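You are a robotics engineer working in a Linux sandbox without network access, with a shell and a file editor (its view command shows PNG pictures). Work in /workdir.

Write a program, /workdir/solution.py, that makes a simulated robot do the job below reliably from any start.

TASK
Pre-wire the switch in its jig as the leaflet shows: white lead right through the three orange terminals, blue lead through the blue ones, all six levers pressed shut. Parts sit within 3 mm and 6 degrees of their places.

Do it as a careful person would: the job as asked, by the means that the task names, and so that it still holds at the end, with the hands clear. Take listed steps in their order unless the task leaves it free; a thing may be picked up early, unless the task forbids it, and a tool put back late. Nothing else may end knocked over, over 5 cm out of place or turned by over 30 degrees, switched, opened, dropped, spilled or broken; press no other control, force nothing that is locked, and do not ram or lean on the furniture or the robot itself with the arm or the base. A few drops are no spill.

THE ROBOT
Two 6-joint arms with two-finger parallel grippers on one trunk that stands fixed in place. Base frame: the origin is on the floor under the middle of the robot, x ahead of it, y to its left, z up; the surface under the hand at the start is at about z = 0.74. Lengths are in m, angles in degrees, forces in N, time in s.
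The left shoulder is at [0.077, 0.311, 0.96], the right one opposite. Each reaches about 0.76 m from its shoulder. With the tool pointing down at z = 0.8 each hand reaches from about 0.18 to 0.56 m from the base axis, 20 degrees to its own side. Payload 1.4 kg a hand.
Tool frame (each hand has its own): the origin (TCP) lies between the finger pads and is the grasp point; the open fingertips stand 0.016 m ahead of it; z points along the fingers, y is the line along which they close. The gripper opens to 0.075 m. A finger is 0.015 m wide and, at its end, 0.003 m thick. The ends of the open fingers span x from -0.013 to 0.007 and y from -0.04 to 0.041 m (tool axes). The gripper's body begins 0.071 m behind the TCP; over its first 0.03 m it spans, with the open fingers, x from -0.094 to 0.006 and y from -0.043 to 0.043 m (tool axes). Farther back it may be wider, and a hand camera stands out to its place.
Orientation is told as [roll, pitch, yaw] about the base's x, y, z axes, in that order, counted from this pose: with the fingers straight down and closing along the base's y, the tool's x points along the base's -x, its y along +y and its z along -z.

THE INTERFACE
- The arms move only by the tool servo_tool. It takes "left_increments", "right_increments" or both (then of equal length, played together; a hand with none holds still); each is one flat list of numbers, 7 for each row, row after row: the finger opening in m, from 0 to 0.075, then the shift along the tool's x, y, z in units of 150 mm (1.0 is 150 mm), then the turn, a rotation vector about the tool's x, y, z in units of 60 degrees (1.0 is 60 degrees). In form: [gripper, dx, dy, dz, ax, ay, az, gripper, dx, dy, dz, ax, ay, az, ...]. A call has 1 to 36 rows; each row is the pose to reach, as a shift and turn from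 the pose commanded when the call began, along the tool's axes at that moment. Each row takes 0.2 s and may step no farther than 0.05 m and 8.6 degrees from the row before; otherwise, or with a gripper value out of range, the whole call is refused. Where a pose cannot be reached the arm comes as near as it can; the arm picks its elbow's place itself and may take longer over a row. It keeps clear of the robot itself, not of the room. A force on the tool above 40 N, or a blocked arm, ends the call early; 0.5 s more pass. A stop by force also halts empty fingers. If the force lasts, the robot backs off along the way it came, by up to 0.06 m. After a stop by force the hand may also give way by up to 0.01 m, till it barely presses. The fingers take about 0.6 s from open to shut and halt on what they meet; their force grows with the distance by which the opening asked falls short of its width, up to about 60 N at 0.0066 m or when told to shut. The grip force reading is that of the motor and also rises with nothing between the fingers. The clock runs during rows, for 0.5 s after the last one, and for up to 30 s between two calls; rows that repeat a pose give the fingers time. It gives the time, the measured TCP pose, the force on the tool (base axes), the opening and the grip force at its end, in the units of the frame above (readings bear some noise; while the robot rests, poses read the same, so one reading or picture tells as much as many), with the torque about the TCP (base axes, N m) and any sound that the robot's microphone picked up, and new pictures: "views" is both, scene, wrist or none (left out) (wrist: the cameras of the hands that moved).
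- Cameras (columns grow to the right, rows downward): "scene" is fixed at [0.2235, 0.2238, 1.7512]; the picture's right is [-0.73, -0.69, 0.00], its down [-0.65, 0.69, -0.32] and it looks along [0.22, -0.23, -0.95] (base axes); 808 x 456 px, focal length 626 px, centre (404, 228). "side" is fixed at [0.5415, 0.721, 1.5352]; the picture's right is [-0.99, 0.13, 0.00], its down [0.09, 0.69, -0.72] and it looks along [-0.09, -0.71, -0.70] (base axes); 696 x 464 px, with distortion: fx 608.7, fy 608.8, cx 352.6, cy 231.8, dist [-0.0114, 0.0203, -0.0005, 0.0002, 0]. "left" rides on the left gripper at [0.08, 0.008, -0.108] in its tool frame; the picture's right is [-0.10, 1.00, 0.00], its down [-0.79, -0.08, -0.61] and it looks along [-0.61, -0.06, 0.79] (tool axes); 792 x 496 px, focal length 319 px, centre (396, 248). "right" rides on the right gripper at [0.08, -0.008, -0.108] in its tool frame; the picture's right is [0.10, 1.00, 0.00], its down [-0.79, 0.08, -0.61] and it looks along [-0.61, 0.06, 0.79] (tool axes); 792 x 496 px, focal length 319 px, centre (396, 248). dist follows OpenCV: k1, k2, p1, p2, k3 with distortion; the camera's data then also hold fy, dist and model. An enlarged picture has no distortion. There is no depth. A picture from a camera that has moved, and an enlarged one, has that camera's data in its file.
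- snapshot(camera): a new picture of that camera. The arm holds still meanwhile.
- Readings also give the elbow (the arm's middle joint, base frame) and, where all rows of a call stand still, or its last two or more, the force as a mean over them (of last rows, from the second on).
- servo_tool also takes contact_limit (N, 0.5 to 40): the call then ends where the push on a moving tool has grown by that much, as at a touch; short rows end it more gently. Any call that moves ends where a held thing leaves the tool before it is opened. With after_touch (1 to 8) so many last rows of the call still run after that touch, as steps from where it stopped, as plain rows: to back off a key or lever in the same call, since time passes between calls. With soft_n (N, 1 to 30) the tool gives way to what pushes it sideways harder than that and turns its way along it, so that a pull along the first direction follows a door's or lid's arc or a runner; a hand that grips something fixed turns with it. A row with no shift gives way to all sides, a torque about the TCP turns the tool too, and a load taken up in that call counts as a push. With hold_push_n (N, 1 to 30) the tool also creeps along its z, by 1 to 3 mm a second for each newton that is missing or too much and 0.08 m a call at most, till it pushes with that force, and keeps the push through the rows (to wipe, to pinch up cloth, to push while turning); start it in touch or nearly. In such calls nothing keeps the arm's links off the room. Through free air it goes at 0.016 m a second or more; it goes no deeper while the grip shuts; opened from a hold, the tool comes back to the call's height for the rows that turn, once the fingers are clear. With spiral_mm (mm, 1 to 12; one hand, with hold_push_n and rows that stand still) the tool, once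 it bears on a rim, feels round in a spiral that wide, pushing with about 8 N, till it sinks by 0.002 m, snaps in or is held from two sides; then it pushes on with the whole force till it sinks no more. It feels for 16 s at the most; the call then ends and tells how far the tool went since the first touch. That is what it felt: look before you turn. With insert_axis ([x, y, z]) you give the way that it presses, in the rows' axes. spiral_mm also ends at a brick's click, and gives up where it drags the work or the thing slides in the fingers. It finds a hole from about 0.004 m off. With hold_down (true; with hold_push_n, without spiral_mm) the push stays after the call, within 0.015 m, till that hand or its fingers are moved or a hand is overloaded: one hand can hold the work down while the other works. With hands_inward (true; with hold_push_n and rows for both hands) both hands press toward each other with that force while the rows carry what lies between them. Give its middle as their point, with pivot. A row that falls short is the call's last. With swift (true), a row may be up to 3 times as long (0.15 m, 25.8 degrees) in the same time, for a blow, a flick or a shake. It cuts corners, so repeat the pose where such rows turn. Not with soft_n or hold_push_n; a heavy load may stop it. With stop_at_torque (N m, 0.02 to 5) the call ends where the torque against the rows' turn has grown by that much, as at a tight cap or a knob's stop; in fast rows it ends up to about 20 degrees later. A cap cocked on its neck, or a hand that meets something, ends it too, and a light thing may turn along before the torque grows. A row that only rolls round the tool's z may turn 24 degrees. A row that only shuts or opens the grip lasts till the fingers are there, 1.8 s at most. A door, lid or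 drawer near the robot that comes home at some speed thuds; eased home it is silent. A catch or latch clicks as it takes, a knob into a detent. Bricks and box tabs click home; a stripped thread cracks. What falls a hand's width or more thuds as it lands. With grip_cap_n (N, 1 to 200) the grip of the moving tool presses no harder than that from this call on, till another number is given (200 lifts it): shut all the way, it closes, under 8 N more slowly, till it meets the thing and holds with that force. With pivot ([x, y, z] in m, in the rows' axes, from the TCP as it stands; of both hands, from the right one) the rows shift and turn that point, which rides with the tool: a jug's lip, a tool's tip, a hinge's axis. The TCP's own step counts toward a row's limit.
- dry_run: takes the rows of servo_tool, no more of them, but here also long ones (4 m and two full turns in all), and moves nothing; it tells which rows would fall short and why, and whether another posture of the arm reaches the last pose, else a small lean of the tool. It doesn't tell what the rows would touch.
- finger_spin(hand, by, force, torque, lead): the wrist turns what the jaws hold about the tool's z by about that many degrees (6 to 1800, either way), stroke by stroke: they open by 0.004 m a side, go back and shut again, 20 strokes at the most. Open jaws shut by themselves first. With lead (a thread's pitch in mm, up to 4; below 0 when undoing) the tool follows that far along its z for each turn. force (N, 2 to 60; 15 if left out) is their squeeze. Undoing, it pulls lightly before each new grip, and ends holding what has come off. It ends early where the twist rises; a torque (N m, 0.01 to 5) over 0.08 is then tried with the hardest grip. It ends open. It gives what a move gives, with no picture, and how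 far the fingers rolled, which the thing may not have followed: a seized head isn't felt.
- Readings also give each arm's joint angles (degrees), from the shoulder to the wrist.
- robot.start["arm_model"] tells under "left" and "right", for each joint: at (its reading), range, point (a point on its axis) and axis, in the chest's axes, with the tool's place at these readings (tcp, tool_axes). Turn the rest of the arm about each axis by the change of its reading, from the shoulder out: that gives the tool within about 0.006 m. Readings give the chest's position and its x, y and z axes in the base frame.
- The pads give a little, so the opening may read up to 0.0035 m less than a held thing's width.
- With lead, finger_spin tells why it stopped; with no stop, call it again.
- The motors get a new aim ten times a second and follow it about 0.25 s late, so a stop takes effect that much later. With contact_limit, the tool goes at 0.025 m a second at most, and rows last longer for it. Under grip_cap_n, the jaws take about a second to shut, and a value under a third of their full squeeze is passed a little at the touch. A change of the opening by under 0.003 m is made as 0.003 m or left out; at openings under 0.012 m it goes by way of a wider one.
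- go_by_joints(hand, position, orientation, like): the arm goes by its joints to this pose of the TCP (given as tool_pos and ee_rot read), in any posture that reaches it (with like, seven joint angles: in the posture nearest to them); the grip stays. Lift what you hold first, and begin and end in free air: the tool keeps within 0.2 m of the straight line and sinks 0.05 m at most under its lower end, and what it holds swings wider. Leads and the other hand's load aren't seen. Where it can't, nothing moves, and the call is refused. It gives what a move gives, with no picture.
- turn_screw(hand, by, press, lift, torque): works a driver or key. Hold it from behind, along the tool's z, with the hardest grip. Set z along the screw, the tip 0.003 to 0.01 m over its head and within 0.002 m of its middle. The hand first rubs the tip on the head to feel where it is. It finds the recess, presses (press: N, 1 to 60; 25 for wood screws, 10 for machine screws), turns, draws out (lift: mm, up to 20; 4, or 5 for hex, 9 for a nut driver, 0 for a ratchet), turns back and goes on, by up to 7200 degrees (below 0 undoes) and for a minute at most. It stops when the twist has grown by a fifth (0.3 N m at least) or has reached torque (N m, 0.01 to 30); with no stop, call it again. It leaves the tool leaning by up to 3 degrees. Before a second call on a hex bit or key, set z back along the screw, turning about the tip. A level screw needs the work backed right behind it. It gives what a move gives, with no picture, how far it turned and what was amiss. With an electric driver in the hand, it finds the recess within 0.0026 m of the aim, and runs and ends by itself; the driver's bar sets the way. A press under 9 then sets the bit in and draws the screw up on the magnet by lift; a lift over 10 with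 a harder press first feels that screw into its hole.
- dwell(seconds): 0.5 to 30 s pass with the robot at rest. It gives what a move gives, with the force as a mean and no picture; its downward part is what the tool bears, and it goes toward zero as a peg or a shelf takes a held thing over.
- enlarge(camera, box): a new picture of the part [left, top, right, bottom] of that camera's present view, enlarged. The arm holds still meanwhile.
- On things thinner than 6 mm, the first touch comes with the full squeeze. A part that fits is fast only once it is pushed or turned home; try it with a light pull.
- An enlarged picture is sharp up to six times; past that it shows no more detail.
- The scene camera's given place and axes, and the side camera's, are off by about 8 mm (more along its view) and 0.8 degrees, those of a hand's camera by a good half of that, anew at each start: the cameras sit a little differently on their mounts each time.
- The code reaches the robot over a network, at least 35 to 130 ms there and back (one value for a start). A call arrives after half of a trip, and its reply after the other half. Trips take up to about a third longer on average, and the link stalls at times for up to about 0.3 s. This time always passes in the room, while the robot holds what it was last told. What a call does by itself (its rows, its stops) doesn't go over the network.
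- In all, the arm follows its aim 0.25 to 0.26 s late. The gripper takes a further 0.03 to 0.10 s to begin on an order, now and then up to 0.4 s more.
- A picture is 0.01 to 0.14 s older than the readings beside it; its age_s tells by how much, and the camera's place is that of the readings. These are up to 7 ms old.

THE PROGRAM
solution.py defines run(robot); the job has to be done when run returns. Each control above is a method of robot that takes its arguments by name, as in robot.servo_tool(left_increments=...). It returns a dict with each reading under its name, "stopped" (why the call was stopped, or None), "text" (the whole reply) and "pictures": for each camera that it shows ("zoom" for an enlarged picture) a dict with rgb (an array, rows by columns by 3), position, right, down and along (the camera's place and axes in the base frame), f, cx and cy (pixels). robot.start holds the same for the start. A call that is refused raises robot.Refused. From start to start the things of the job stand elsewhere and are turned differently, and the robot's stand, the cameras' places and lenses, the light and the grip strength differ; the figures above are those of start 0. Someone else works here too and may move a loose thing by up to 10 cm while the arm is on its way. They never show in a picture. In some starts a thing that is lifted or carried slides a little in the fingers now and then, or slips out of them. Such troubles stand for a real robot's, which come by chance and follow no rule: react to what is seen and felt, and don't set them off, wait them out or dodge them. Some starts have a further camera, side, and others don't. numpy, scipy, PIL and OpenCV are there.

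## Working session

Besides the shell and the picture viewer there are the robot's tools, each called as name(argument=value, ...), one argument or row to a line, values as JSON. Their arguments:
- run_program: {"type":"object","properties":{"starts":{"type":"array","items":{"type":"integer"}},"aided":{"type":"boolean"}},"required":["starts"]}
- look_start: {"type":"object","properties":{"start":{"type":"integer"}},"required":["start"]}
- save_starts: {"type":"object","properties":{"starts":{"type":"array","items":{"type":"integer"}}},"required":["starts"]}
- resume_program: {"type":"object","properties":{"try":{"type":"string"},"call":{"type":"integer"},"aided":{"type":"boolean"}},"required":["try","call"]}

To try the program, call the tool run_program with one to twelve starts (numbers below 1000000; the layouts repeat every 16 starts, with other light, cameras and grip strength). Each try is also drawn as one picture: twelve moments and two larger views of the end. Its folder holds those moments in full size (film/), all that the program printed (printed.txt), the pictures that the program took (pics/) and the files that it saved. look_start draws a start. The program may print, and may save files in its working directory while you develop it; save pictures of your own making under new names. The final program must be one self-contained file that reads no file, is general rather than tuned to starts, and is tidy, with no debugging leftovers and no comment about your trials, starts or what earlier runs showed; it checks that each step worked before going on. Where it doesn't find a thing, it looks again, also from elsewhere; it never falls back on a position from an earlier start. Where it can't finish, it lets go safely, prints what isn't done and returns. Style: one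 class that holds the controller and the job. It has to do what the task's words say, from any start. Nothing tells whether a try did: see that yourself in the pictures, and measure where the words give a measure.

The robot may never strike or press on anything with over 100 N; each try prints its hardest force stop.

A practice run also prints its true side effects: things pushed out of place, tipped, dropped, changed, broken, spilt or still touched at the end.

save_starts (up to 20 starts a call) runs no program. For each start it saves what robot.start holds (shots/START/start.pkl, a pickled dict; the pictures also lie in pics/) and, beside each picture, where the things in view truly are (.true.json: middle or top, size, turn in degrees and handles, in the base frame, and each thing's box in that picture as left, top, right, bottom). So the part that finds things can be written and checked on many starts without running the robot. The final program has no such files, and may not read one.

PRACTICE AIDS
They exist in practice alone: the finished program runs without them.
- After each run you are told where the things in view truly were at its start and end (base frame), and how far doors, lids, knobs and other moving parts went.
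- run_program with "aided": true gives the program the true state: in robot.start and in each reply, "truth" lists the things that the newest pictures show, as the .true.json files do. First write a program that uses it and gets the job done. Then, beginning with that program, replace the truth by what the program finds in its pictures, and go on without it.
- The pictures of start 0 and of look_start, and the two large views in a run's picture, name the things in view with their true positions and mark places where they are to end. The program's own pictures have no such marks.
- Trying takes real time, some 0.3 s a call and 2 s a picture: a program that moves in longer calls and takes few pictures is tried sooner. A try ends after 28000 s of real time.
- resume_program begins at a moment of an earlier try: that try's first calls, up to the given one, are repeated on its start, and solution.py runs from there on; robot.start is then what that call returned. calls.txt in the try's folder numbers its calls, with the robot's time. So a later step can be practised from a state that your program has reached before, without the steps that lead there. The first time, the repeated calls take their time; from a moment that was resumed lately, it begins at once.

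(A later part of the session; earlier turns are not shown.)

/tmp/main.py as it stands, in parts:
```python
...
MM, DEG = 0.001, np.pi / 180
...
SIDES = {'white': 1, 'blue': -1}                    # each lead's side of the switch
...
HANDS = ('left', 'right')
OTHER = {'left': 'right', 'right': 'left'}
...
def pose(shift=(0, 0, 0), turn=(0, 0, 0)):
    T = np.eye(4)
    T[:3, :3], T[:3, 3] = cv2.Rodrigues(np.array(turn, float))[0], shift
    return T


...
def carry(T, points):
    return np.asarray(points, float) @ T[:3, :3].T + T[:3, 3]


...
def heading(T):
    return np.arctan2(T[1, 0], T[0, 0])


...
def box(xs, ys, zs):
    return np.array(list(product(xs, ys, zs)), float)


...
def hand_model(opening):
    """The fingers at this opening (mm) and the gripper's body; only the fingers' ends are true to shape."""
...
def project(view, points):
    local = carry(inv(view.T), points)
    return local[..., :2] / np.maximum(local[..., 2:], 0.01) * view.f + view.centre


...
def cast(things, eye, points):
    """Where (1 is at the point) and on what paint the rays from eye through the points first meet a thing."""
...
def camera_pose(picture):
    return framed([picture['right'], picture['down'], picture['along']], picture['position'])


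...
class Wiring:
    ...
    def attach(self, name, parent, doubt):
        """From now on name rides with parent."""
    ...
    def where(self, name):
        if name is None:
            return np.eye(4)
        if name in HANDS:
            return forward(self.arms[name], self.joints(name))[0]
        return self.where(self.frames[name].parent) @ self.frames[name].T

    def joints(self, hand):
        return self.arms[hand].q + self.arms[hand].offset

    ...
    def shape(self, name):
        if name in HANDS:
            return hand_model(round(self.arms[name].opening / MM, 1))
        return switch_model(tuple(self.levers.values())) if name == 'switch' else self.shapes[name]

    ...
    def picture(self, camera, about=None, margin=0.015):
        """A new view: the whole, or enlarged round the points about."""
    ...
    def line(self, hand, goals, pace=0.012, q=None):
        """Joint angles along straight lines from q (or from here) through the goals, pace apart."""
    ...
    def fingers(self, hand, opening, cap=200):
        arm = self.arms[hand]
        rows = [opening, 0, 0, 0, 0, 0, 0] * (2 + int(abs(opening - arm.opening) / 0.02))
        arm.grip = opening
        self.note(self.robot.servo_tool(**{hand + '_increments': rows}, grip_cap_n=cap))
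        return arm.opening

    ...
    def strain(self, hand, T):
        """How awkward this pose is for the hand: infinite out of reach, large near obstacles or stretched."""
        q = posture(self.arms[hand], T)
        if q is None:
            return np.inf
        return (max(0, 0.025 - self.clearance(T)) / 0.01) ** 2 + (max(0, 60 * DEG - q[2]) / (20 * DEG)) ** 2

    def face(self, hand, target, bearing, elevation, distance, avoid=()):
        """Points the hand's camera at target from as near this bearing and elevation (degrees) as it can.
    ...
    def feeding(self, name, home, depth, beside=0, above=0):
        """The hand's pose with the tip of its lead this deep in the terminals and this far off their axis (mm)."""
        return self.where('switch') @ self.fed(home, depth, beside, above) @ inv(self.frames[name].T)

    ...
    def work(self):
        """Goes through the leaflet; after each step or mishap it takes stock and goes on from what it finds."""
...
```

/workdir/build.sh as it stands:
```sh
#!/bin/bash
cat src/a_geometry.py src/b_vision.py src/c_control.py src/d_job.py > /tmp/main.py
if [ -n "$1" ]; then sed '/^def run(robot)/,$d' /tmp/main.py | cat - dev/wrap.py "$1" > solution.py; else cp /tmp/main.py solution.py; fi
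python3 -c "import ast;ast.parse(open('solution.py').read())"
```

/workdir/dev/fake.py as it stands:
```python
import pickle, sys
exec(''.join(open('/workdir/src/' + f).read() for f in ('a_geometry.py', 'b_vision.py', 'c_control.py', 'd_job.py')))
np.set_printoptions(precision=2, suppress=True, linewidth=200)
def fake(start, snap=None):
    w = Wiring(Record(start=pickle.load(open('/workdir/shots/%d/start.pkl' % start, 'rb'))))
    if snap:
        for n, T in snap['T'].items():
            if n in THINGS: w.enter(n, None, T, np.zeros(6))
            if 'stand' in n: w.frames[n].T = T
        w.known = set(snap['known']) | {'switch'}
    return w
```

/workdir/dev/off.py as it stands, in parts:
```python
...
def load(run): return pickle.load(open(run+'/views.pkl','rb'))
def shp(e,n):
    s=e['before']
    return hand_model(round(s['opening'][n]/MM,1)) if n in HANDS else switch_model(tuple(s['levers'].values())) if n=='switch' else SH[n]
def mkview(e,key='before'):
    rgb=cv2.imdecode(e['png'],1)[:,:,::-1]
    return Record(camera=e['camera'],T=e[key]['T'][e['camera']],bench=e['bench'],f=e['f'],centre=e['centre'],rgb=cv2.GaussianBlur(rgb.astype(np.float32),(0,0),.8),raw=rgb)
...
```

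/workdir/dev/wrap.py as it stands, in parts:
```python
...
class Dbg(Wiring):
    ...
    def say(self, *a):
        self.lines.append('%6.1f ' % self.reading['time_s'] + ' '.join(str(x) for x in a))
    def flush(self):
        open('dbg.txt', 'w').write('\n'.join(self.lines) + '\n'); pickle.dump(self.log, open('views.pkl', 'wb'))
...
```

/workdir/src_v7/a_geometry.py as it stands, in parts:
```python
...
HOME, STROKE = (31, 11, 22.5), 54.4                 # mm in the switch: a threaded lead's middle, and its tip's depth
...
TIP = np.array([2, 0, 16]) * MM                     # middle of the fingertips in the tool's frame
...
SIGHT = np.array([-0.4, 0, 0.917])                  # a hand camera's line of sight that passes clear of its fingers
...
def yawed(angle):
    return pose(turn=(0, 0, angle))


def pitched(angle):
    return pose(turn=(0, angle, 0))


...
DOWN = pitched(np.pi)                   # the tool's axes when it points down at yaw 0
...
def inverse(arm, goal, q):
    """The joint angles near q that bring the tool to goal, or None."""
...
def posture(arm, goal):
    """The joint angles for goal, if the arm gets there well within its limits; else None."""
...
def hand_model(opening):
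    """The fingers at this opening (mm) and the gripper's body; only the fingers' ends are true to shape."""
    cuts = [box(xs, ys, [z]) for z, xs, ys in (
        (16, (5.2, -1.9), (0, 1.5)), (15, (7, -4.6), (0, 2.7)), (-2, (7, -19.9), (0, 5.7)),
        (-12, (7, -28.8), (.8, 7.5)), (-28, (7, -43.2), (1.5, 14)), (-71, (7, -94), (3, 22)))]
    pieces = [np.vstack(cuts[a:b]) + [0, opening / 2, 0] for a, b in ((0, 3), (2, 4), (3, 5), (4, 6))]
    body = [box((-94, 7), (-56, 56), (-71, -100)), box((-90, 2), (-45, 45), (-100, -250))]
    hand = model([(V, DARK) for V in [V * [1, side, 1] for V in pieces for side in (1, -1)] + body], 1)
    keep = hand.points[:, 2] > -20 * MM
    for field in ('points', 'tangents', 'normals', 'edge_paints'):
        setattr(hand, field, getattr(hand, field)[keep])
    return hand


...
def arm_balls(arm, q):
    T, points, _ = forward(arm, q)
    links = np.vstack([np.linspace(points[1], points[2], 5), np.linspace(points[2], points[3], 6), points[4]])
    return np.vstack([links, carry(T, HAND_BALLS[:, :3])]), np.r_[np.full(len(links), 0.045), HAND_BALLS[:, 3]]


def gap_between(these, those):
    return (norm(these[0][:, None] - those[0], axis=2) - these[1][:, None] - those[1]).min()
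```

```bash
cd /workdir && grep -an "STEP\|MISHAP\|SLIDE\|FIND\|TIP\|FEED\|ROUTE\|TELL\|white\|REPLY" runs/051_start408/dbg.txt | sed 's/ sig .*chi/ chi/' | cut -c1-190 | head -75
```

```text
1:   0.0 STEP take_stock 
7:   9.2 v7 scene camera white OK share 0.98 n 236 inn [-1.11  0.65 -0.15 -0.01  0.02  1.9 ] chi 0.2
13:  34.5 v11 scene camera white OK share 0.96 n 239 inn [-0.7  -0.71  1.99 -0.01  0.02  0.02] chi 0.2
15:  34.5 STEP seat_switch 
16:  34.5 ROUTE switch left final 0.9 took 0.1
20:  58.3 REPLY ['stopped in row 13 (left hand): the held thing left the tool; the commanded pose is now the measured one']
21:  58.3 MISHAP stopped in row 13 (left hand): the held thing left the tool; the commanded pose is now the measured one
22:  58.3 STEP take_stock 
23:  66.1 FIND switch [0.47 0.22 0.79]
29:  87.1 TELL switch [465.57 250.95 753.96] yaw 106.8 truth ([0.462, 0.255, 0.754], 107.0, 0)
30:  87.1 v21 scene camera white OK share 0.95 n 237 inn [-0.29 -0.32  0.87 -0.01  0.02  0.02] chi 0.2
32:  87.1 STEP seat_switch 
33:  87.1 ROUTE switch left final 1.1 took 0.1
43: 129.2 STEP take_stock 
46: 134.7 v31 scene camera white OK share 0.94 n 234 inn [-0.96 -0.97  2.82 -0.01  0.03  0.03] chi 0.3
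48: 134.7 STEP thread ('white',)
49: 134.7 ROUTE white right final 2.4 took 0.1
50: 142.1 v34 right camera white OK share 0.92 n 184 inn [ 1.92 -4.15 -5.25 -0.36 -0.34  0.45] chi 1.1
51: 144.6 v35 right camera white OK share 0.88 n 182 inn [-1.8  -0.03 -2.98 -0.04 -0.06 -0.23] chi 1.1
55: 160.0 v37 left camera white OK share 0.79 n 140 inn [-2.03 -0.36  1.74  0.    0.1  -0.02] chi 0.2
56: 160.0 TIP [-31.73  -3.13  15.21] in switch: est [117.13   8.28  37.93] true [117.   9.  38.]
60: 164.4 v39 left camera white OK share 0.72 n 107 inn [-0.06  0.06  0.13 -0.01 -0.04  0.1 ] chi 0.3
61: 164.4 TIP [-3.99 -1.12  0.19] in switch: est [89.39  9.98 22.72] true [89. 11. 23.]
65: 169.1 v41 left camera white OK share 0.69 n 100 inn [-0.34 -0.    0.36 -0.   -0.02  0.06] chi 0.3
66: 169.1 TIP [-2.49 -0.99 -0.53] in switch: est [87.89 10.24 22.05] true [87. 11. 22.]
70: 173.8 v43 left camera white OK share 0.75 n 122 inn [ 0.36  0.09 -0.42 -0.   -0.03  0.03] chi 0.2
71: 173.8 TIP [-2.14  0.8   2.68] in switch: est [87.54 11.66 25.05] true [87. 12. 25.]
75: 178.4 v45 left camera white OK share 0.67 n 109 inn [ 0.43  0.13 -0.44 -0.   -0.03  0.08] chi 0.3
76: 178.4 TIP [-3.04  0.11  0.77] in switch: est [88.44 11.   23.32] true [88. 12. 24.]
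80: 181.1 v47 left camera white OK share 0.62 n 72 inn [ 1.53  0.32 -1.36 -0.   -0.17  0.71] chi 0.7
81: 181.1 SLIDE white -59.0 flip
82: 181.1 v47 left camera white OK share 0.77 n 51 inn [-1.45 -0.4  -1.74  0.   -0.02 -0.1 ] chi 0.2
83: 181.1 TIP [-46.02   0.09  -0.21] in switch: est [15.42 11.   21.59] true [74. 11. 23.]
84: 201.7 REPLY ['right hand out of reach, approached as far as the arm can: row 18 (row 18: joint 6 at its end (1 is at the shoulder); short by 0.003 m and 6.0 degrees)']
85: 201.7 MISHAP the right hand fell short
86: 201.7 STEP take_stock 
88: 219.3 v48 right camera white FAIL share 0.00 n 0 inn [ 0. -0.  0.  0.  0.  0.] chi 0.0
89: 219.3 MISHAP the white is not where it was put
90: 219.3 STEP take_stock 
92: 226.9 FIND switch [0.53 0.1  0.76]
98: 248.0 TELL switch [434.23  25.72 761.28] yaw -38.7 truth ([0.434, 0.031, 0.76], -39.0, 14)
99: 248.0 v54 scene camera white FAIL share 0.00 n 0 inn [-0.01  0.15 -0.03  0.   -0.    0.03] chi 0.0
100: 248.0 FIND white [0.36 0.   0.74]
101: 248.0 v56 scene camera white FAIL share 0.06 n 7 inn [-1.48 -0.06  0.02  0.    0.03  0.29] chi 0.5
102: 248.0 v56 scene camera white FAIL share 0.02 n 4 inn [-0.   -0.09  0.03  0.    0.02  0.17] chi 0.2
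103: 248.0 v56 scene camera white FAIL share 0.01 n 3 inn [-0.   -0.06  0.02  0.    0.02  0.16] chi 0.2
104: 248.0 v57 scene camera white OK share 1.00 n 250 inn [-4.16  0.62  8.99 -0.    4.05  1.71] chi 0.5
106: 253.6 v58 right camera white OK share 0.68 n 170 inn [  6.73  -0.5  -16.7    0.01  -4.56   0.05] chi 1.2
108: 263.0 v59 left camera white OK share 0.82 n 203 inn [ 0.45  0.24  1.06 -0.04  0.03  0.14] chi 0.5
109: 268.9 TELL white [389.25 -56.56 742.71] yaw -46.2 truth ([0.389, -0.051, 0.742], -46.0, 63) in switch: est [ 13.86 -94.8    8.73] true [ 16.63 -92.05  -4.  ]
111: 268.9 STEP seat_switch 
112: 268.9 ROUTE switch left final 0.8 took 0.1
122: 302.7 STEP take_stock 
125: 308.0 v69 scene camera white OK share 0.99 n 247 inn [ 0.18 -0.02 -0.25 -0.   -0.    0.  ] chi 0.2
127: 308.0 STEP thread ('white',)
128: 308.0 ROUTE white right final 2.7 took 0.1
129: 316.4 v72 right camera white OK share 0.99 n 211 inn [ 1.54  0.36 -0.95 -0.   -0.11  0.03] chi 0.5
130: 318.7 v73 right camera white OK share 0.98 n 242 inn [-0.17 -0.63 -0.24 -0.01 -0.12  0.02] chi 0.7
134: 334.3 v75 left camera white OK share 0.89 n 158 inn [-0.75 -0.05  0.79  0.    0.31 -0.11] chi 0.3
135: 334.3 TIP [-27.51  -2.02  21.43] in switch: est [112.91   9.45  43.36] true [113.   9.  44.]
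139: 338.7 v77 left camera white OK share 0.57 n 96 inn [-2.09 -0.44  2.12 -0.01 -0.05  0.09] chi 0.4
140: 338.7 TIP [-1.88 -0.24  1.95] in switch: est [87.28 10.81 24.13] true [88. 11. 24.]
144: 343.9 v79 left camera white OK share 0.59 n 85 inn [-1.52 -0.25  1.48 -0.    0.    0.02] chi 0.3
145: 343.9 TIP [-2.03 -1.18 -0.84] in switch: est [87.43  9.82 21.8 ] true [88. 10. 22.]
149: 348.7 v81 left camera white OK share 0.56 n 92 inn [-2.68 -0.64  2.67  0.   -0.02  0.06] chi 0.3
150: 348.7 TIP [-2.72  0.94 -0.81] in switch: est [88.12 11.88 21.69] true [89. 12. 22.]
154: 353.4 v83 left camera white OK share 0.59 n 98 inn [-1.48 -0.42  1.51  0.   -0.02  0.04] chi 0.3
155: 353.4 TIP [-2.53 -0.64  1.22] in switch: est [87.93 10.36 23.63] true [88. 10. 23.]
159: 355.9 v85 left camera white OK share 0.45 n 56 inn [-0.01  0.03  0.04 -0.   -0.05  0.2 ] chi 0.2
160: 355.9 SLIDE white -55.0 flip
161: 355.9 v85 left camera white OK share 0.57 n 44 inn [-0.12 -0.06 -0.14  0.   -0.02 -0.09] chi 0.1
162: 355.9 TIP [-49.89  -0.79   0.01] in switch: est [19.29 10.41 22.32] true [75. 11. 22.]
163: 385.1 FEED False (0, 0.3) from [-2.53 -0.64  1.22] to [-83.18  -2.96  -9.07]
167: 389.8 v87 left camera white FAIL share 0.00 n 0 inn [-0.  0.  0.  0.  0.  0.] chi 0.0
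170: 393.3 v88 left camera white FAIL share 0.26 n 7 inn [-0.39 -0.71 -0.49 -0.06 -0.09  0.03] chi 0.5
```

```bash
cd /workdir && cat dev/off.py; cat > /tmp/t3.py <<'E'
import glob
exec(open('/workdir/dev/off.py').read())
for run in ['runs/051_start408']+sorted(glob.glob('runs/04[3-8]_start3[01]*'))[:40]:
    try: L=load(run)
    except Exception as e: continue
    seen={}
    for v in L:
        n=v['name']
        if n in SIDES and v['before']['parent'][n] in HANDS and v['camera'].split()[0]==OTHER[v['before']['parent'][n]]:
            T=v['before']['T']; S=T['switch']; c=T[v['camera']][:3,3]; m=carry(S,np.array([31,11*SIDES[n],22.5])*MM); d=m-c
            H=inv(S)@T[v['before']['parent'][n]]
            key=(n,round((np.arctan2(d[1],d[0])-heading(S))/DEG/8))
            seen.setdefault(key,[]).append((round((np.arctan2(d[1],d[0])-heading(S))/DEG),round(np.arcsin(-d[2]/norm(d))/DEG),round(norm(d),2),round(np.arcsin(H[1,2])/DEG),round(v['share'],2)))
    print(run[5:], np.round(L[-1]['after']['T']['jig'][:2,3],2), *[(k[0],x[-1][:4],len(x),min(y[4] for y in x)) for k,x in seen.items()])
E
python3 /tmp/t3.py 2>&1 | sed 's/np.float64//g' | cut -c1-220
```

```text
import pickle,sys,subprocess
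src=''.join(open('/workdir/src/'+f).read() for f in ('a_geometry.py','b_vision.py','c_control.py'))
exec(src)
np.set_printoptions(precision=2,suppress=True,linewidth=200)
U = np.repeat([1000, 1 / DEG], 3)
SH={'jig': jig_model(), 'rack': rack_model(), 'white': lead_model(PALE), 'blue': lead_model(BLUE)}
def load(run): return pickle.load(open(run+'/views.pkl','rb'))
def shp(e,n):
    s=e['before']
    return hand_model(round(s['opening'][n]/MM,1)) if n in HANDS else switch_model(tuple(s['levers'].values())) if n=='switch' else SH[n]
def mkview(e,key='before'):
    rgb=cv2.imdecode(e['png'],1)[:,:,::-1]
    return Record(camera=e['camera'],T=e[key]['T'][e['camera']],bench=e['bench'],f=e['f'],centre=e['centre'],rgb=cv2.GaussianBlur(rgb.astype(np.float32),(0,0),.8),raw=rgb)
def oth(e,key='before'): return [(shp(e,n),T) for n,T in e[key]['T'].items() if n!=e['name'] and n in THINGS+HANDS]
def draw(v,shape,T,others,im=None):
    im=v.raw.copy() if im is None else im
    e=outline(v,shape,T,others)
    if len(e.pixels):
        off,w=match(v,e,3)
        for p,o,k in zip(e.pixels,off,w):
            cv2.circle(im, tuple((p * 16).round().astype(int)), 16, (0, 255, 0) if k > .3 and abs(o) < 1.5 else (255, 0, 255) if k > .3 else (255, 0, 0), -1, cv2.LINE_AA, 4)
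    return im
051_start408 [0.52 0.1 ] ('white', (40, 33, (0.42), 27), 15, (0.0)) ('white', (70, 22, (0.42), 29), 6, (0.0)) ('white', (30, 45, (0.42), 28), 6, 0) ('white', (50, 25, (0.42), 28), 11, 0)
045_start301 [ 0.53 -0.05] ('white', (56, 32, (0.42), 12), 7, (0.55)) ('blue', (56, 32, (0.42), -1), 7, (0.84))
045_start302 [ 0.48 -0.  ] ('white', (70, 32, (0.42), 0), 6, (0.79)) ('blue', (70, 32, (0.42), 0), 8, (0.84))
045_start303 [0.53 0.  ] ('white', (55, 32, (0.42), 20), 8, (0.23)) ('blue', (70, 23, (0.38), 10), 7, (0.84))
045_start304 [0.48 0.06] ('white', (70, 32, (0.42), 10), 8, (0.62)) ('blue', (70, 32, (0.42), 0), 8, (0.75))
045_start305 [ 0.48 -0.06] ('white', (70, 22, (0.38), 0), 8, (0.57)) ('blue', (70, 22, (0.34), 0), 7, (0.6))
045_start306 [ 0.47 -0.1 ] ('white', (70, 22, (0.38), 0), 10, (0.53)) ('blue', (70, 22, (0.38), 0), 6, (0.57))
045_start307 [0.52 0.01] ('white', (56, 32, (0.42), 10), 6, (0.76)) ('blue', (70, 22, (0.38), 10), 8, (0.73))
045_start308 [0.52 0.04] ('white', (55, 32, (0.42), 20), 5, (0.55)) ('white', (60, 35, (0.42), 20), 1, 0) ('white', (70, 25, (0.42), 20), 3, (0.46)) ('blue', (70, 23, (0.38), 20), 7, (0.78))
045_start309 [0.47 0.  ] ('white', (70, 33, (0.42), 0), 8, (0.55)) ('blue', (70, 32, (0.42), 0), 8, (0.85))
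045_start310 [ 0.52 -0.01] ('white', (56, 32, (0.42), 20), 7, 0) ('blue', (55, 32, (0.42), 10), 6, (0.47))
045_start311 [ 0.52 -0.05] ('white', (55, 32, (0.42), 10), 9, (0.77)) ('blue', (55, 31, (0.38), 0), 8, (0.48))
045_start312 [0.52 0.1 ] ('white', (70, 22, (0.42), 30), 7, (0.54)) ('blue', (70, 22, (0.42), 30), 7, (0.72))
046_start309 [0.48 0.  ] ('white', (70, 32, (0.42), 0), 7, (0.55)) ('blue', (70, 32, (0.42), 0), 8, (0.82))
047_start301 [ 0.53 -0.05] ('white', (55, 32, (0.42), 10), 9, (0.64)) ('blue', (55, 32, (0.42), 0), 7, (0.78))
047_start302 [ 0.48 -0.  ] ('white', (70, 32, (0.42), 0), 7, (0.86)) ('blue', (70, 32, (0.42), 0), 7, (0.8))
047_start309 [0.47 0.  ] ('white', (70, 32, (0.43), 0), 7, (0.54)) ('blue', (70, 32, (0.42), -1), 7, (0.82))
```

```bash
cd /workdir && cat > /tmp/t4.py <<'E'
exec(open('/workdir/dev/off.py').read())
L=load('runs/051_start408')
def solids():
    cam=carry(pose((80,0,-108),(0,-np.arcsin(.61),0)),box((-21,21),(-21,21),(-23,0)))
    return [cam, box((0,90),(-7,7),(-135,-125))]
ims=[]
for e in L:
    if e['n'] in (37,47,87,88,89,90) and e['name']=='jig' and e['camera']=='left camera':
        v=mkview(e,'after'); im=v.raw.copy(); H=e['after']['T']['right']
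        for V in solids()+[c/MM for c in shp(e,'right').corners]:
            px=project(v,carry(H,V*MM)); cv2.polylines(im,[cv2.convexHull(px.astype(np.int32))],True,(0,255,0),1)
        ims.append(im); print(e['n'])
cv2.imwrite('/tmp/o.png',np.vstack([np.hstack(ims[i:i+2]) for i in (0,2,4)])[:,:,::-1])
E
python3 /tmp/t4.py
```

```text
37
47
87
88
89
90
```

View /tmp/o.png

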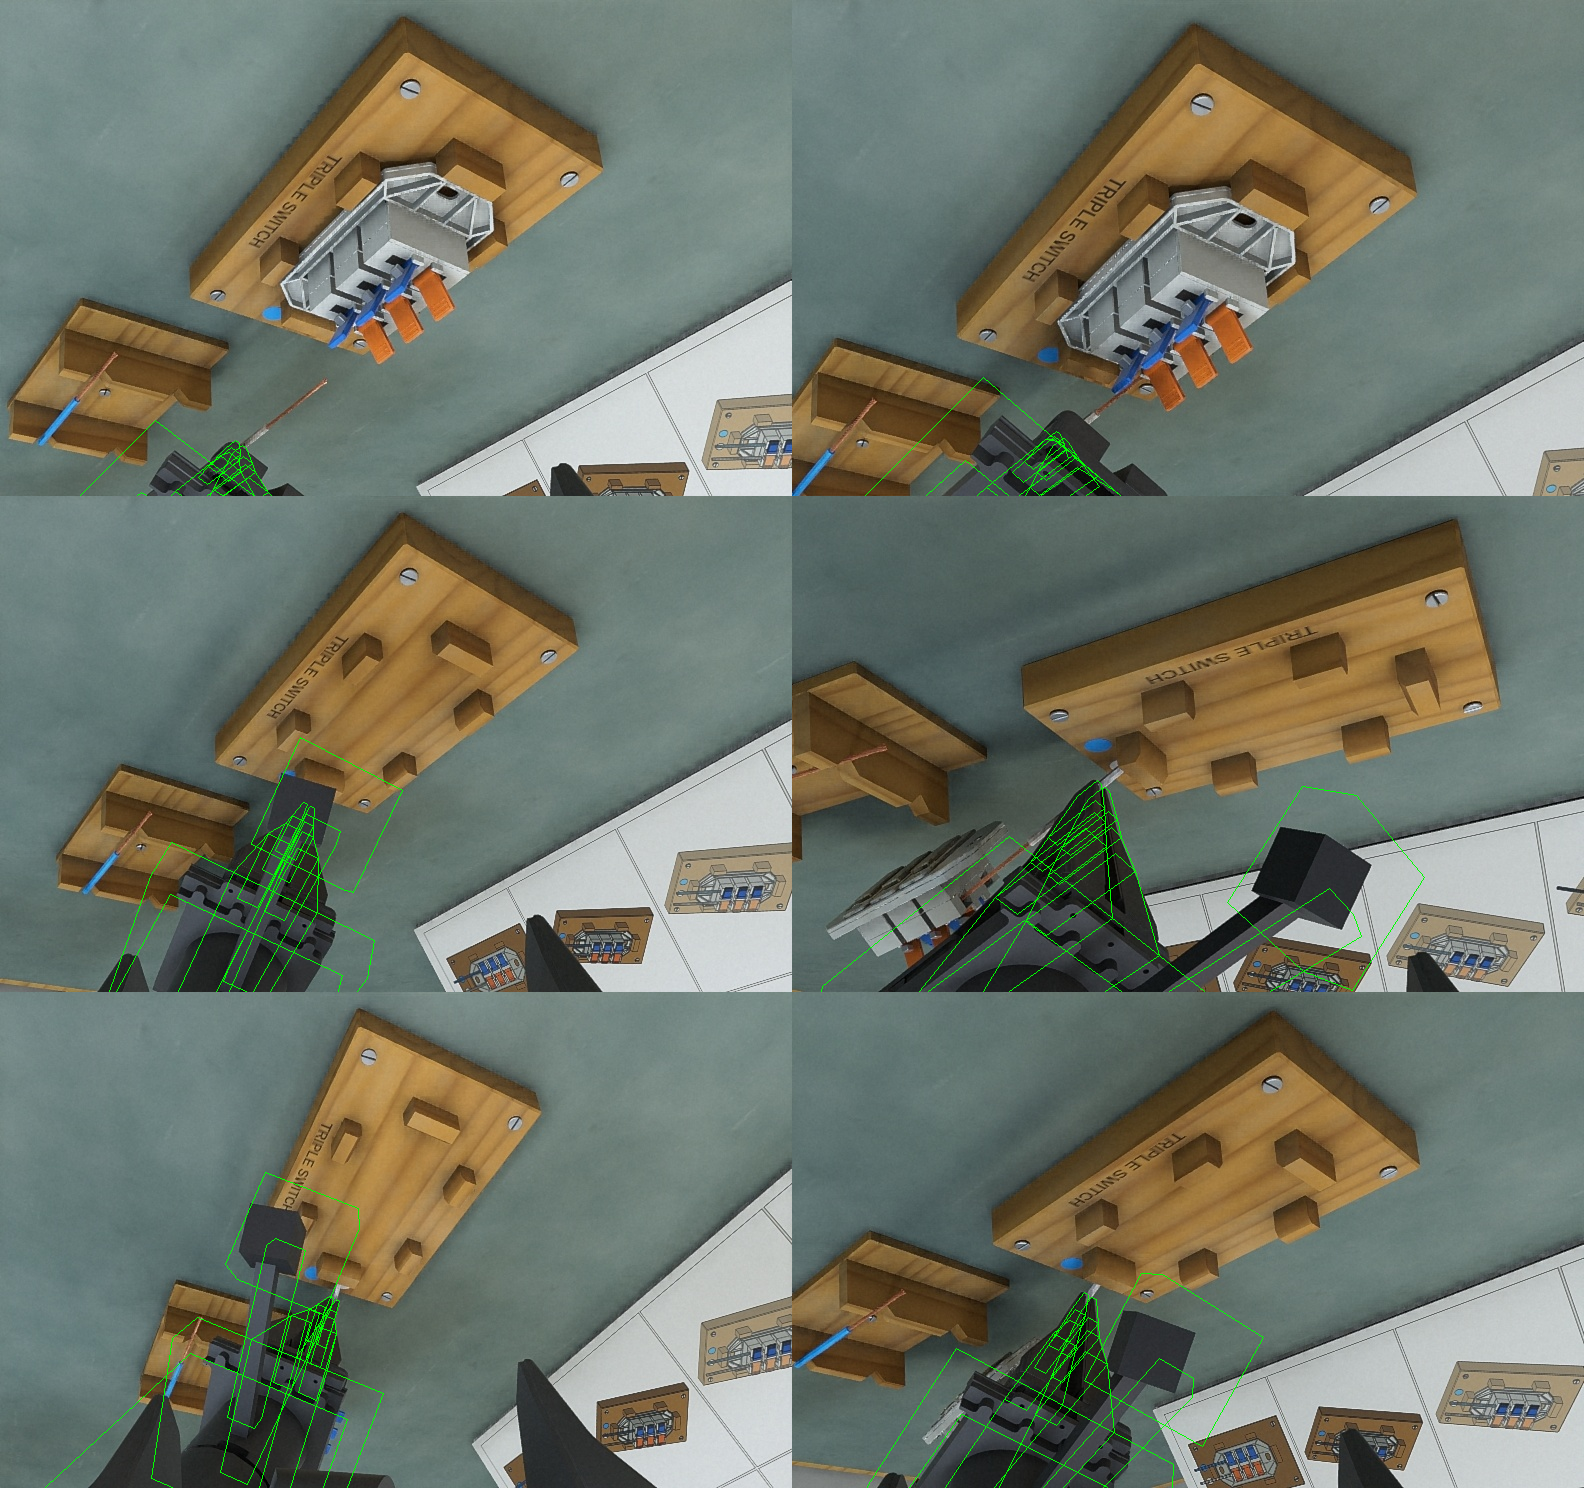

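```bash
cd /workdir && cat > /tmp/t4.py <<'E'
import glob,json
exec(open('/workdir/dev/fake.py').read())
ims=[]
for s in (402,408,0,3,5,9):
    w=fake(s); st=w.robot.start
    for cam in ('side','scene'):
        if cam not in st['pictures']: continue
        p=st['pictures'][cam]; v=Record(T=camera_pose(p),f=p['f'],centre=np.array([p['cx'],p['cy']]))
        for h in HANDS:
            H=w.where(h); c=project(v,carry(H,[-.03,0,-.05]))
            if (c>50).all() and (c<np.array(p['rgb'].shape[1::-1])-50).all():
                d=H[:3,3]-v.T[:3,3]; print(s,cam,h,(d/norm(d))@H[:3,:3],norm(d))
E
python3 /tmp/t4.py; cat > /tmp/t5.py <<'E'
import glob
exec(open('/workdir/dev/off.py').read())
out=[]
for run in ['runs/051_start408']+sorted(glob.glob('runs/045_start3[01]*')):
    for e in load(run):
        for h in HANDS:
            if e['camera'].startswith(h): continue
            v=Record(T=e['after']['T'][e['camera']],f=e['f'],centre=e['centre']); H=e['after']['T'][h]
            px=project(v,carry(H,np.array([[0,0,16],[-94,0,-71],[-94,0,-40]])*MM))
            if ((px>0)&(px<(792,456))).all():
                d=H[:3,3]-v.T[:3,3]; out.append((run,e['n'],h,e['camera'],((d/norm(d))@H[:3,:3]).round(2),round(e['f']/norm(d)/1000,1),e['after']['opening'][h]))
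seen=set()
for o in sorted(out,key=lambda o:-abs(o[4][1])):
    if o[:2] not in seen: seen.add(o[:2]); print(o)
    if len(seen)>14: break
E
python3 /tmp/t5.py
```

```text
402 side left [-0.39 -0.55  0.74] 1.8051106624856488
402 side right [-0.29 -0.75  0.59] 2.2312967531252754
402 scene right [ 0.02 -0.57  0.82] 0.9274137175999193
408 side left [ 0.43 -0.55  0.71] 0.6250236657540155
408 side right [ 0.2  -0.87  0.45] 1.0435987757910719
408 scene right [-0.16 -0.37  0.92] 0.8097845181261288
0 side left [ 0.41 -0.4   0.82] 0.6613729258850394
0 side right [ 0.23 -0.81  0.53] 1.0521415895864707
0 scene right [-0.09 -0.42  0.9 ] 0.8664212141705445
3 side left [-0.36 -0.73  0.58] 0.654870104693104
3 side right [-0.31 -0.84  0.44] 0.9091918247999541
3 scene left [0.02 0.21 0.98] 0.7659948448229167
3 scene right [-0.05 -0.16  0.99] 0.7926863185676494
5 side left [-0.34 -0.93  0.12] 0.6943811943682893
5 side right [-0.29 -0.95  0.09] 0.8888102938779242
5 scene left [0.43 0.23 0.87] 0.8104717668837688
5 scene right [ 0.39 -0.01  0.92] 0.7756581063876071
9 side left [-0.21 -0.76  0.61] 1.7168447425866724
9 side right [-0.17 -0.86  0.48] 2.1684522091910527
9 scene right [ 0.02 -0.38  0.92] 0.761804971661241
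('runs/045_start307', 18, 'left', 'right camera', array([ 0.44,  0.88, -0.16]), np.float64(0.5), 0.075)
('runs/045_start307', 19, 'left', 'right camera', array([ 0.44,  0.88, -0.19]), np.float64(0.5), 0.075)
('runs/045_start306', 6, 'right', 'scene camera', array([-0.07, -0.34,  0.94]), np.float64(2.2), 0.0749)
('runs/045_start306', 8, 'right', 'scene camera', array([-0.06, -0.34,  0.94]), np.float64(2.4), 0.0749)
('runs/045_start306', 12, 'right', 'scene camera', array([-0.06, -0.33,  0.94]), np.float64(2.4), 0.0749)
('runs/045_start306', 13, 'right', 'scene camera', array([-0.06, -0.33,  0.94]), np.float64(2.4), 0.0749)
('runs/045_start306', 22, 'right', 'scene camera', array([-0.07, -0.33,  0.94]), np.float64(2.4), 0.0749)
('runs/045_start306', 23, 'right', 'scene camera', array([-0.07, -0.33,  0.94]), np.float64(2.4), 0.0749)
('runs/045_start306', 32, 'right', 'scene camera', array([-0.06, -0.33,  0.94]), np.float64(2.4), 0.0746)
('runs/045_start306', 33, 'right', 'scene camera', array([-0.06, -0.33,  0.94]), np.float64(2.4), 0.0746)
('runs/045_start306', 60, 'right', 'scene camera', array([-0.06, -0.33,  0.94]), np.float64(2.4), 0.0144)
('runs/045_start306', 74, 'right', 'scene camera', array([-0.07, -0.33,  0.94]), np.float64(2.4), 0.0147)
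```

```bash
cd /workdir && cat > /tmp/t4.py <<'E'
exec(open('/workdir/dev/fake.py').read())
ims=[]
for s,h in ((5,'left'),(5,'right'),(3,'left')):
    w=fake(s); p=w.robot.start['pictures']['side']; v=Record(T=camera_pose(p),f=p['f'],centre=np.array([p['cx'],p['cy']]))
    H=w.where(h); c=project(v,carry(H,[-.01,0,-.07])).astype(int); k=3
    im=cv2.resize(cv2.copyMakeBorder(p['rgb'],200,200,200,200,0)[c[1]+100:c[1]+300,c[0]+100:c[0]+300],None,fx=k,fy=k,interpolation=cv2.INTER_CUBIC)
    im=(255*(im/255)**.6).astype(np.uint8); raw=im.copy()
    for V in hand_model(75).corners:
        px=(project(v,carry(H,V))-c+100)*k; cv2.polylines(im,[cv2.convexHull(px.astype(np.int32))],True,(0,255,0),1)
    ims.append(np.vstack([raw,im]))
cv2.imwrite('/tmp/o.png',np.hstack(ims)[:,:,::-1])
E
python3 /tmp/t4.py
```

```text
(no output)
```

View /tmp/o.png

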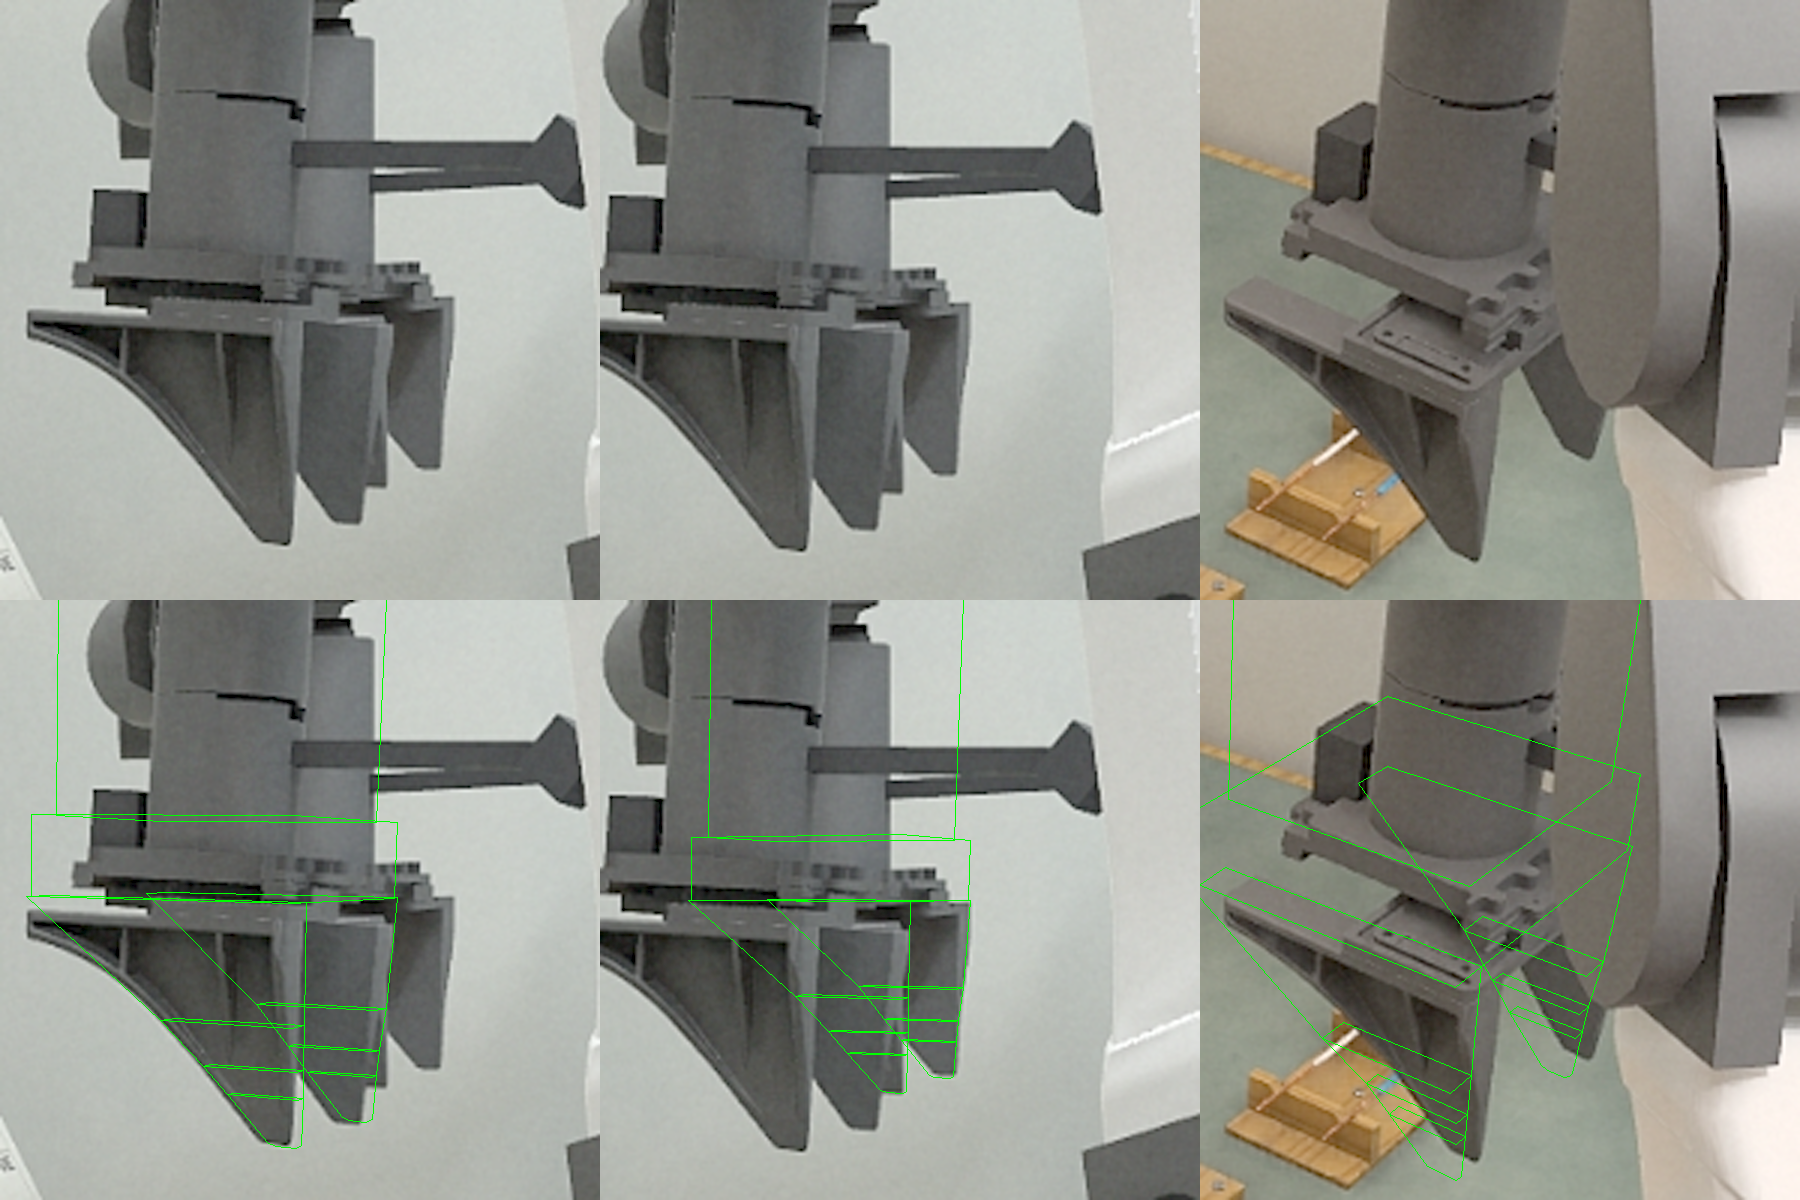

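```bash
cd /workdir && sed -i 's/(-71, (7, -94), (3, 22)))\]/(-59, (7, -94), (1.5, 22)))]/' src/a_geometry.py && cat > /tmp/t6.py <<'E'
exec(open('/workdir/dev/fake.py').read())
L=pickle.load(open('/workdir/runs/051_start408/views.pkl','rb'))
e=[e for e in L if e['n']==36][-1]; s=e['after']
w=fake(408,s)
for h in HANDS:
    w.arms[h].q=inverse(w.arms[h],s['T'][h],s['q'][h]); w.arms[h].opening=s['opening'][h]
w.attach('white','right',np.zeros(6))
name,hand='white','right'
for roll in (30,20):
  home=w.home(name,roll)
  mouth, bearing = carry(w.where('switch'), home[:3, 3]), heading(w.where('switch')) / DEG
  print('roll',roll,[w.strain(hand,w.feeding(name,home,d)) for d in (-26,0,62)])
  sweep = w.line(hand, [w.feeding(name, home, depth) for depth in (-30, STROKE + 20)], 0.03)
  avoid=[arm_balls(w.arms[hand],q) for q in (w.joints(hand),*sweep)]
  out=[]
  for b,el,d in product((40,55,70,85,100),(17,22,32,42),(.3,.34,.38,.42,.46)):
    eye = w.frames['left camera'].T[:3, 3] + SIGHT * d
    T = pose(mouth)@yawed((bearing + b) * DEG) @ pitched(el * DEG - np.arcsin(SIGHT[2])) @ DOWN@pose(-eye)
    q=posture(w.arms['left'],T)
    if q is None: continue
    gap=min(gap_between(arm_balls(w.arms['left'], q), balls) for balls in avoid)
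    H=w.feeding(name,home,-2.5); P=H@w.frames[name].T
    pts=carry(P,box(np.arange(-58,20,2)*MM,[0],[0]))
    hid=(cast([(w.shape(hand),H)],(T@w.frames['left camera'].T)[:3,3],pts)[0]<1).mean()
    if gap>.03: print(b,el,d,'gap %.3f z %.3f strain %.1f hidden %.2f'%(gap,T[2,3]-.74,w.strain('left',T),hid))
E
python3 /tmp/t6.py
```

```text
roll 30 [0.0, 0.0, np.float64(0.7498269955902546)]
40 17 0.38 gap 0.067 z 0.142 strain 0.0 hidden 0.00
40 17 0.42 gap 0.104 z 0.154 strain 0.0 hidden 0.00
40 17 0.46 gap 0.141 z 0.165 strain 0.0 hidden 0.00
40 22 0.38 gap 0.053 z 0.162 strain 0.0 hidden 0.00
40 22 0.42 gap 0.088 z 0.177 strain 0.0 hidden 0.00
40 22 0.46 gap 0.125 z 0.192 strain 0.0 hidden 0.00
40 32 0.42 gap 0.062 z 0.219 strain 0.0 hidden 0.03
40 32 0.46 gap 0.097 z 0.241 strain 0.0 hidden 0.05
40 42 0.42 gap 0.038 z 0.257 strain 0.0 hidden 0.28
40 42 0.46 gap 0.074 z 0.283 strain 0.0 hidden 0.28
55 17 0.38 gap 0.049 z 0.142 strain 0.0 hidden 0.00
55 17 0.42 gap 0.085 z 0.154 strain 0.0 hidden 0.00
55 17 0.46 gap 0.122 z 0.165 strain 0.0 hidden 0.00
55 22 0.38 gap 0.032 z 0.162 strain 0.0 hidden 0.00
55 22 0.42 gap 0.068 z 0.177 strain 0.0 hidden 0.00
55 22 0.46 gap 0.106 z 0.192 strain 0.0 hidden 0.00
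55 32 0.42 gap 0.041 z 0.219 strain 0.0 hidden 0.23
55 32 0.46 gap 0.077 z 0.241 strain 0.0 hidden 0.26
55 42 0.46 gap 0.056 z 0.283 strain 0.0 hidden 0.54
70 17 0.38 gap 0.040 z 0.142 strain 0.0 hidden 0.00
70 17 0.42 gap 0.076 z 0.154 strain 0.0 hidden 0.00
70 17 0.46 gap 0.114 z 0.165 strain 0.0 hidden 0.00
70 22 0.42 gap 0.060 z 0.177 strain 0.0 hidden 0.00
70 22 0.46 gap 0.098 z 0.192 strain 0.0 hidden 0.00
70 32 0.42 gap 0.031 z 0.219 strain 0.0 hidden 0.62
70 32 0.46 gap 0.069 z 0.241 strain 0.0 hidden 0.62
70 42 0.46 gap 0.048 z 0.283 strain 0.0 hidden 0.77
85 17 0.42 gap 0.040 z 0.154 strain 0.0 hidden 0.00
85 17 0.46 gap 0.069 z 0.165 strain 0.0 hidden 0.00
85 22 0.46 gap 0.055 z 0.192 strain 0.0 hidden 0.00
85 32 0.46 gap 0.041 z 0.241 strain 0.0 hidden 0.95
roll 20 [0.0, np.float64(0.19778330487876244), inf]
40 17 0.3 gap 0.055 z 0.119 strain 0.0 hidden 0.00
40 17 0.34 gap 0.091 z 0.130 strain 0.0 hidden 0.00
40 17 0.38 gap 0.128 z 0.142 strain 0.0 hidden 0.00
40 17 0.42 gap 0.167 z 0.154 strain 0.0 hidden 0.00
40 17 0.46 gap 0.204 z 0.165 strain 0.0 hidden 0.00
40 22 0.3 gap 0.037 z 0.132 strain 0.0 hidden 0.00
40 22 0.34 gap 0.073 z 0.147 strain 0.0 hidden 0.00
40 22 0.38 gap 0.111 z 0.162 strain 0.0 hidden 0.00
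40 22 0.42 gap 0.149 z 0.177 strain 0.0 hidden 0.00
40 22 0.46 gap 0.186 z 0.192 strain 0.0 hidden 0.00
40 32 0.34 gap 0.040 z 0.177 strain 0.0 hidden 0.00
40 32 0.38 gap 0.078 z 0.198 strain 0.0 hidden 0.00
40 32 0.42 gap 0.116 z 0.219 strain 0.0 hidden 0.00
40 32 0.46 gap 0.152 z 0.241 strain 0.0 hidden 0.00
40 42 0.38 gap 0.051 z 0.230 strain 0.0 hidden 0.23
40 42 0.42 gap 0.085 z 0.257 strain 0.0 hidden 0.23
40 42 0.46 gap 0.122 z 0.283 strain 0.0 hidden 0.26
55 17 0.3 gap 0.036 z 0.119 strain 0.0 hidden 0.00
55 17 0.34 gap 0.072 z 0.130 strain 0.0 hidden 0.00
55 17 0.38 gap 0.110 z 0.142 strain 0.0 hidden 0.00
55 17 0.42 gap 0.148 z 0.154 strain 0.0 hidden 0.00
55 17 0.46 gap 0.184 z 0.165 strain 0.0 hidden 0.00
55 22 0.34 gap 0.054 z 0.147 strain 0.0 hidden 0.00
55 22 0.38 gap 0.092 z 0.162 strain 0.0 hidden 0.00
55 22 0.42 gap 0.130 z 0.177 strain 0.0 hidden 0.00
55 22 0.46 gap 0.166 z 0.192 strain 0.0 hidden 0.00
55 32 0.38 gap 0.060 z 0.198 strain 0.0 hidden 0.08
55 32 0.42 gap 0.096 z 0.219 strain 0.0 hidden 0.13
55 32 0.46 gap 0.133 z 0.241 strain 0.0 hidden 0.15
55 42 0.38 gap 0.031 z 0.230 strain 0.0 hidden 0.36
55 42 0.42 gap 0.067 z 0.257 strain 0.0 hidden 0.36
55 42 0.46 gap 0.104 z 0.283 strain 0.0 hidden 0.38
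70 17 0.34 gap 0.057 z 0.130 strain 0.0 hidden 0.00
70 17 0.38 gap 0.095 z 0.142 strain 0.0 hidden 0.00
70 17 0.42 gap 0.131 z 0.154 strain 0.0 hidden 0.00
70 17 0.46 gap 0.166 z 0.165 strain 0.0 hidden 0.00
70 22 0.34 gap 0.039 z 0.147 strain 0.0 hidden 0.00
70 22 0.38 gap 0.077 z 0.162 strain 0.0 hidden 0.00
70 22 0.42 gap 0.113 z 0.177 strain 0.0 hidden 0.00
70 22 0.46 gap 0.146 z 0.192 strain 0.0 hidden 0.00
70 32 0.38 gap 0.043 z 0.198 strain 0.0 hidden 0.00
70 32 0.42 gap 0.079 z 0.219 strain 0.0 hidden 0.00
70 32 0.46 gap 0.114 z 0.241 strain 0.0 hidden 0.00
70 42 0.42 gap 0.051 z 0.257 strain 0.0 hidden 0.67
70 42 0.46 gap 0.088 z 0.283 strain 0.0 hidden 0.67
85 17 0.38 gap 0.059 z 0.142 strain 0.0 hidden 0.00
85 17 0.42 gap 0.082 z 0.154 strain 0.0 hidden 0.00
85 17 0.46 gap 0.108 z 0.165 strain 0.0 hidden 0.00
85 22 0.38 gap 0.040 z 0.162 strain 0.0 hidden 0.00
85 22 0.42 gap 0.065 z 0.177 strain 0.0 hidden 0.00
85 22 0.46 gap 0.091 z 0.192 strain 0.0 hidden 0.00
85 32 0.42 gap 0.038 z 0.219 strain 0.0 hidden 0.00
85 32 0.46 gap 0.069 z 0.241 strain 0.0 hidden 0.00
85 42 0.42 gap 0.030 z 0.257 strain 0.0 hidden 0.97
85 42 0.46 gap 0.060 z 0.283 strain 0.0 hidden 0.97
100 17 0.46 gap 0.037 z 0.165 strain 0.0 hidden 0.00
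```

```bash
cd /workdir && cp src/a_geometry.py /tmp/a_new.py && cp src_v7/a_geometry.py src/ && cat > dev/bench.py <<'E'
class X(Dbg):
    verbose = True
    def grip(self, hand):
        a = self.fingers(hand, 0, 2); b = self.fingers(hand, 0)
        self.say('GRIP', hand, a, b, 'tip z', carry(self.where(hand), TIP)[2] * 1000, 'jig z', self.where('jig')[2, 3] * 1000, 'white z', self.where('white')[2, 3] * 1000, 'F', self.reading[hand + '_contact_force'], self.reading[hand + '_grasp_force'])
        if b < .005:
            self.picture(hand, [carry(self.where(hand), TIP)], .02); self.say('PIC', self.n)
        if b < .001:
            o = OTHER[hand]; t = carry(self.where(hand), TIP)
            if self.face(o, t, self.bearing(o, t) + (-30 if o == 'right' else 30), 20, .3): self.picture(o, [t], .03); self.say('PIC', self.n)
            self.fails = getattr(self, 'fails', 0) + 1
            if self.fails == 2: raise KeyboardInterrupt
        return b
def run(robot):
    w = X(robot)
    try: w.work()
    except KeyboardInterrupt: pass
    finally: w.flush()
E
./build.sh dev/bench.py; cp /tmp/a_new.py src/a_geometry.py
```

```text
(no output)
```

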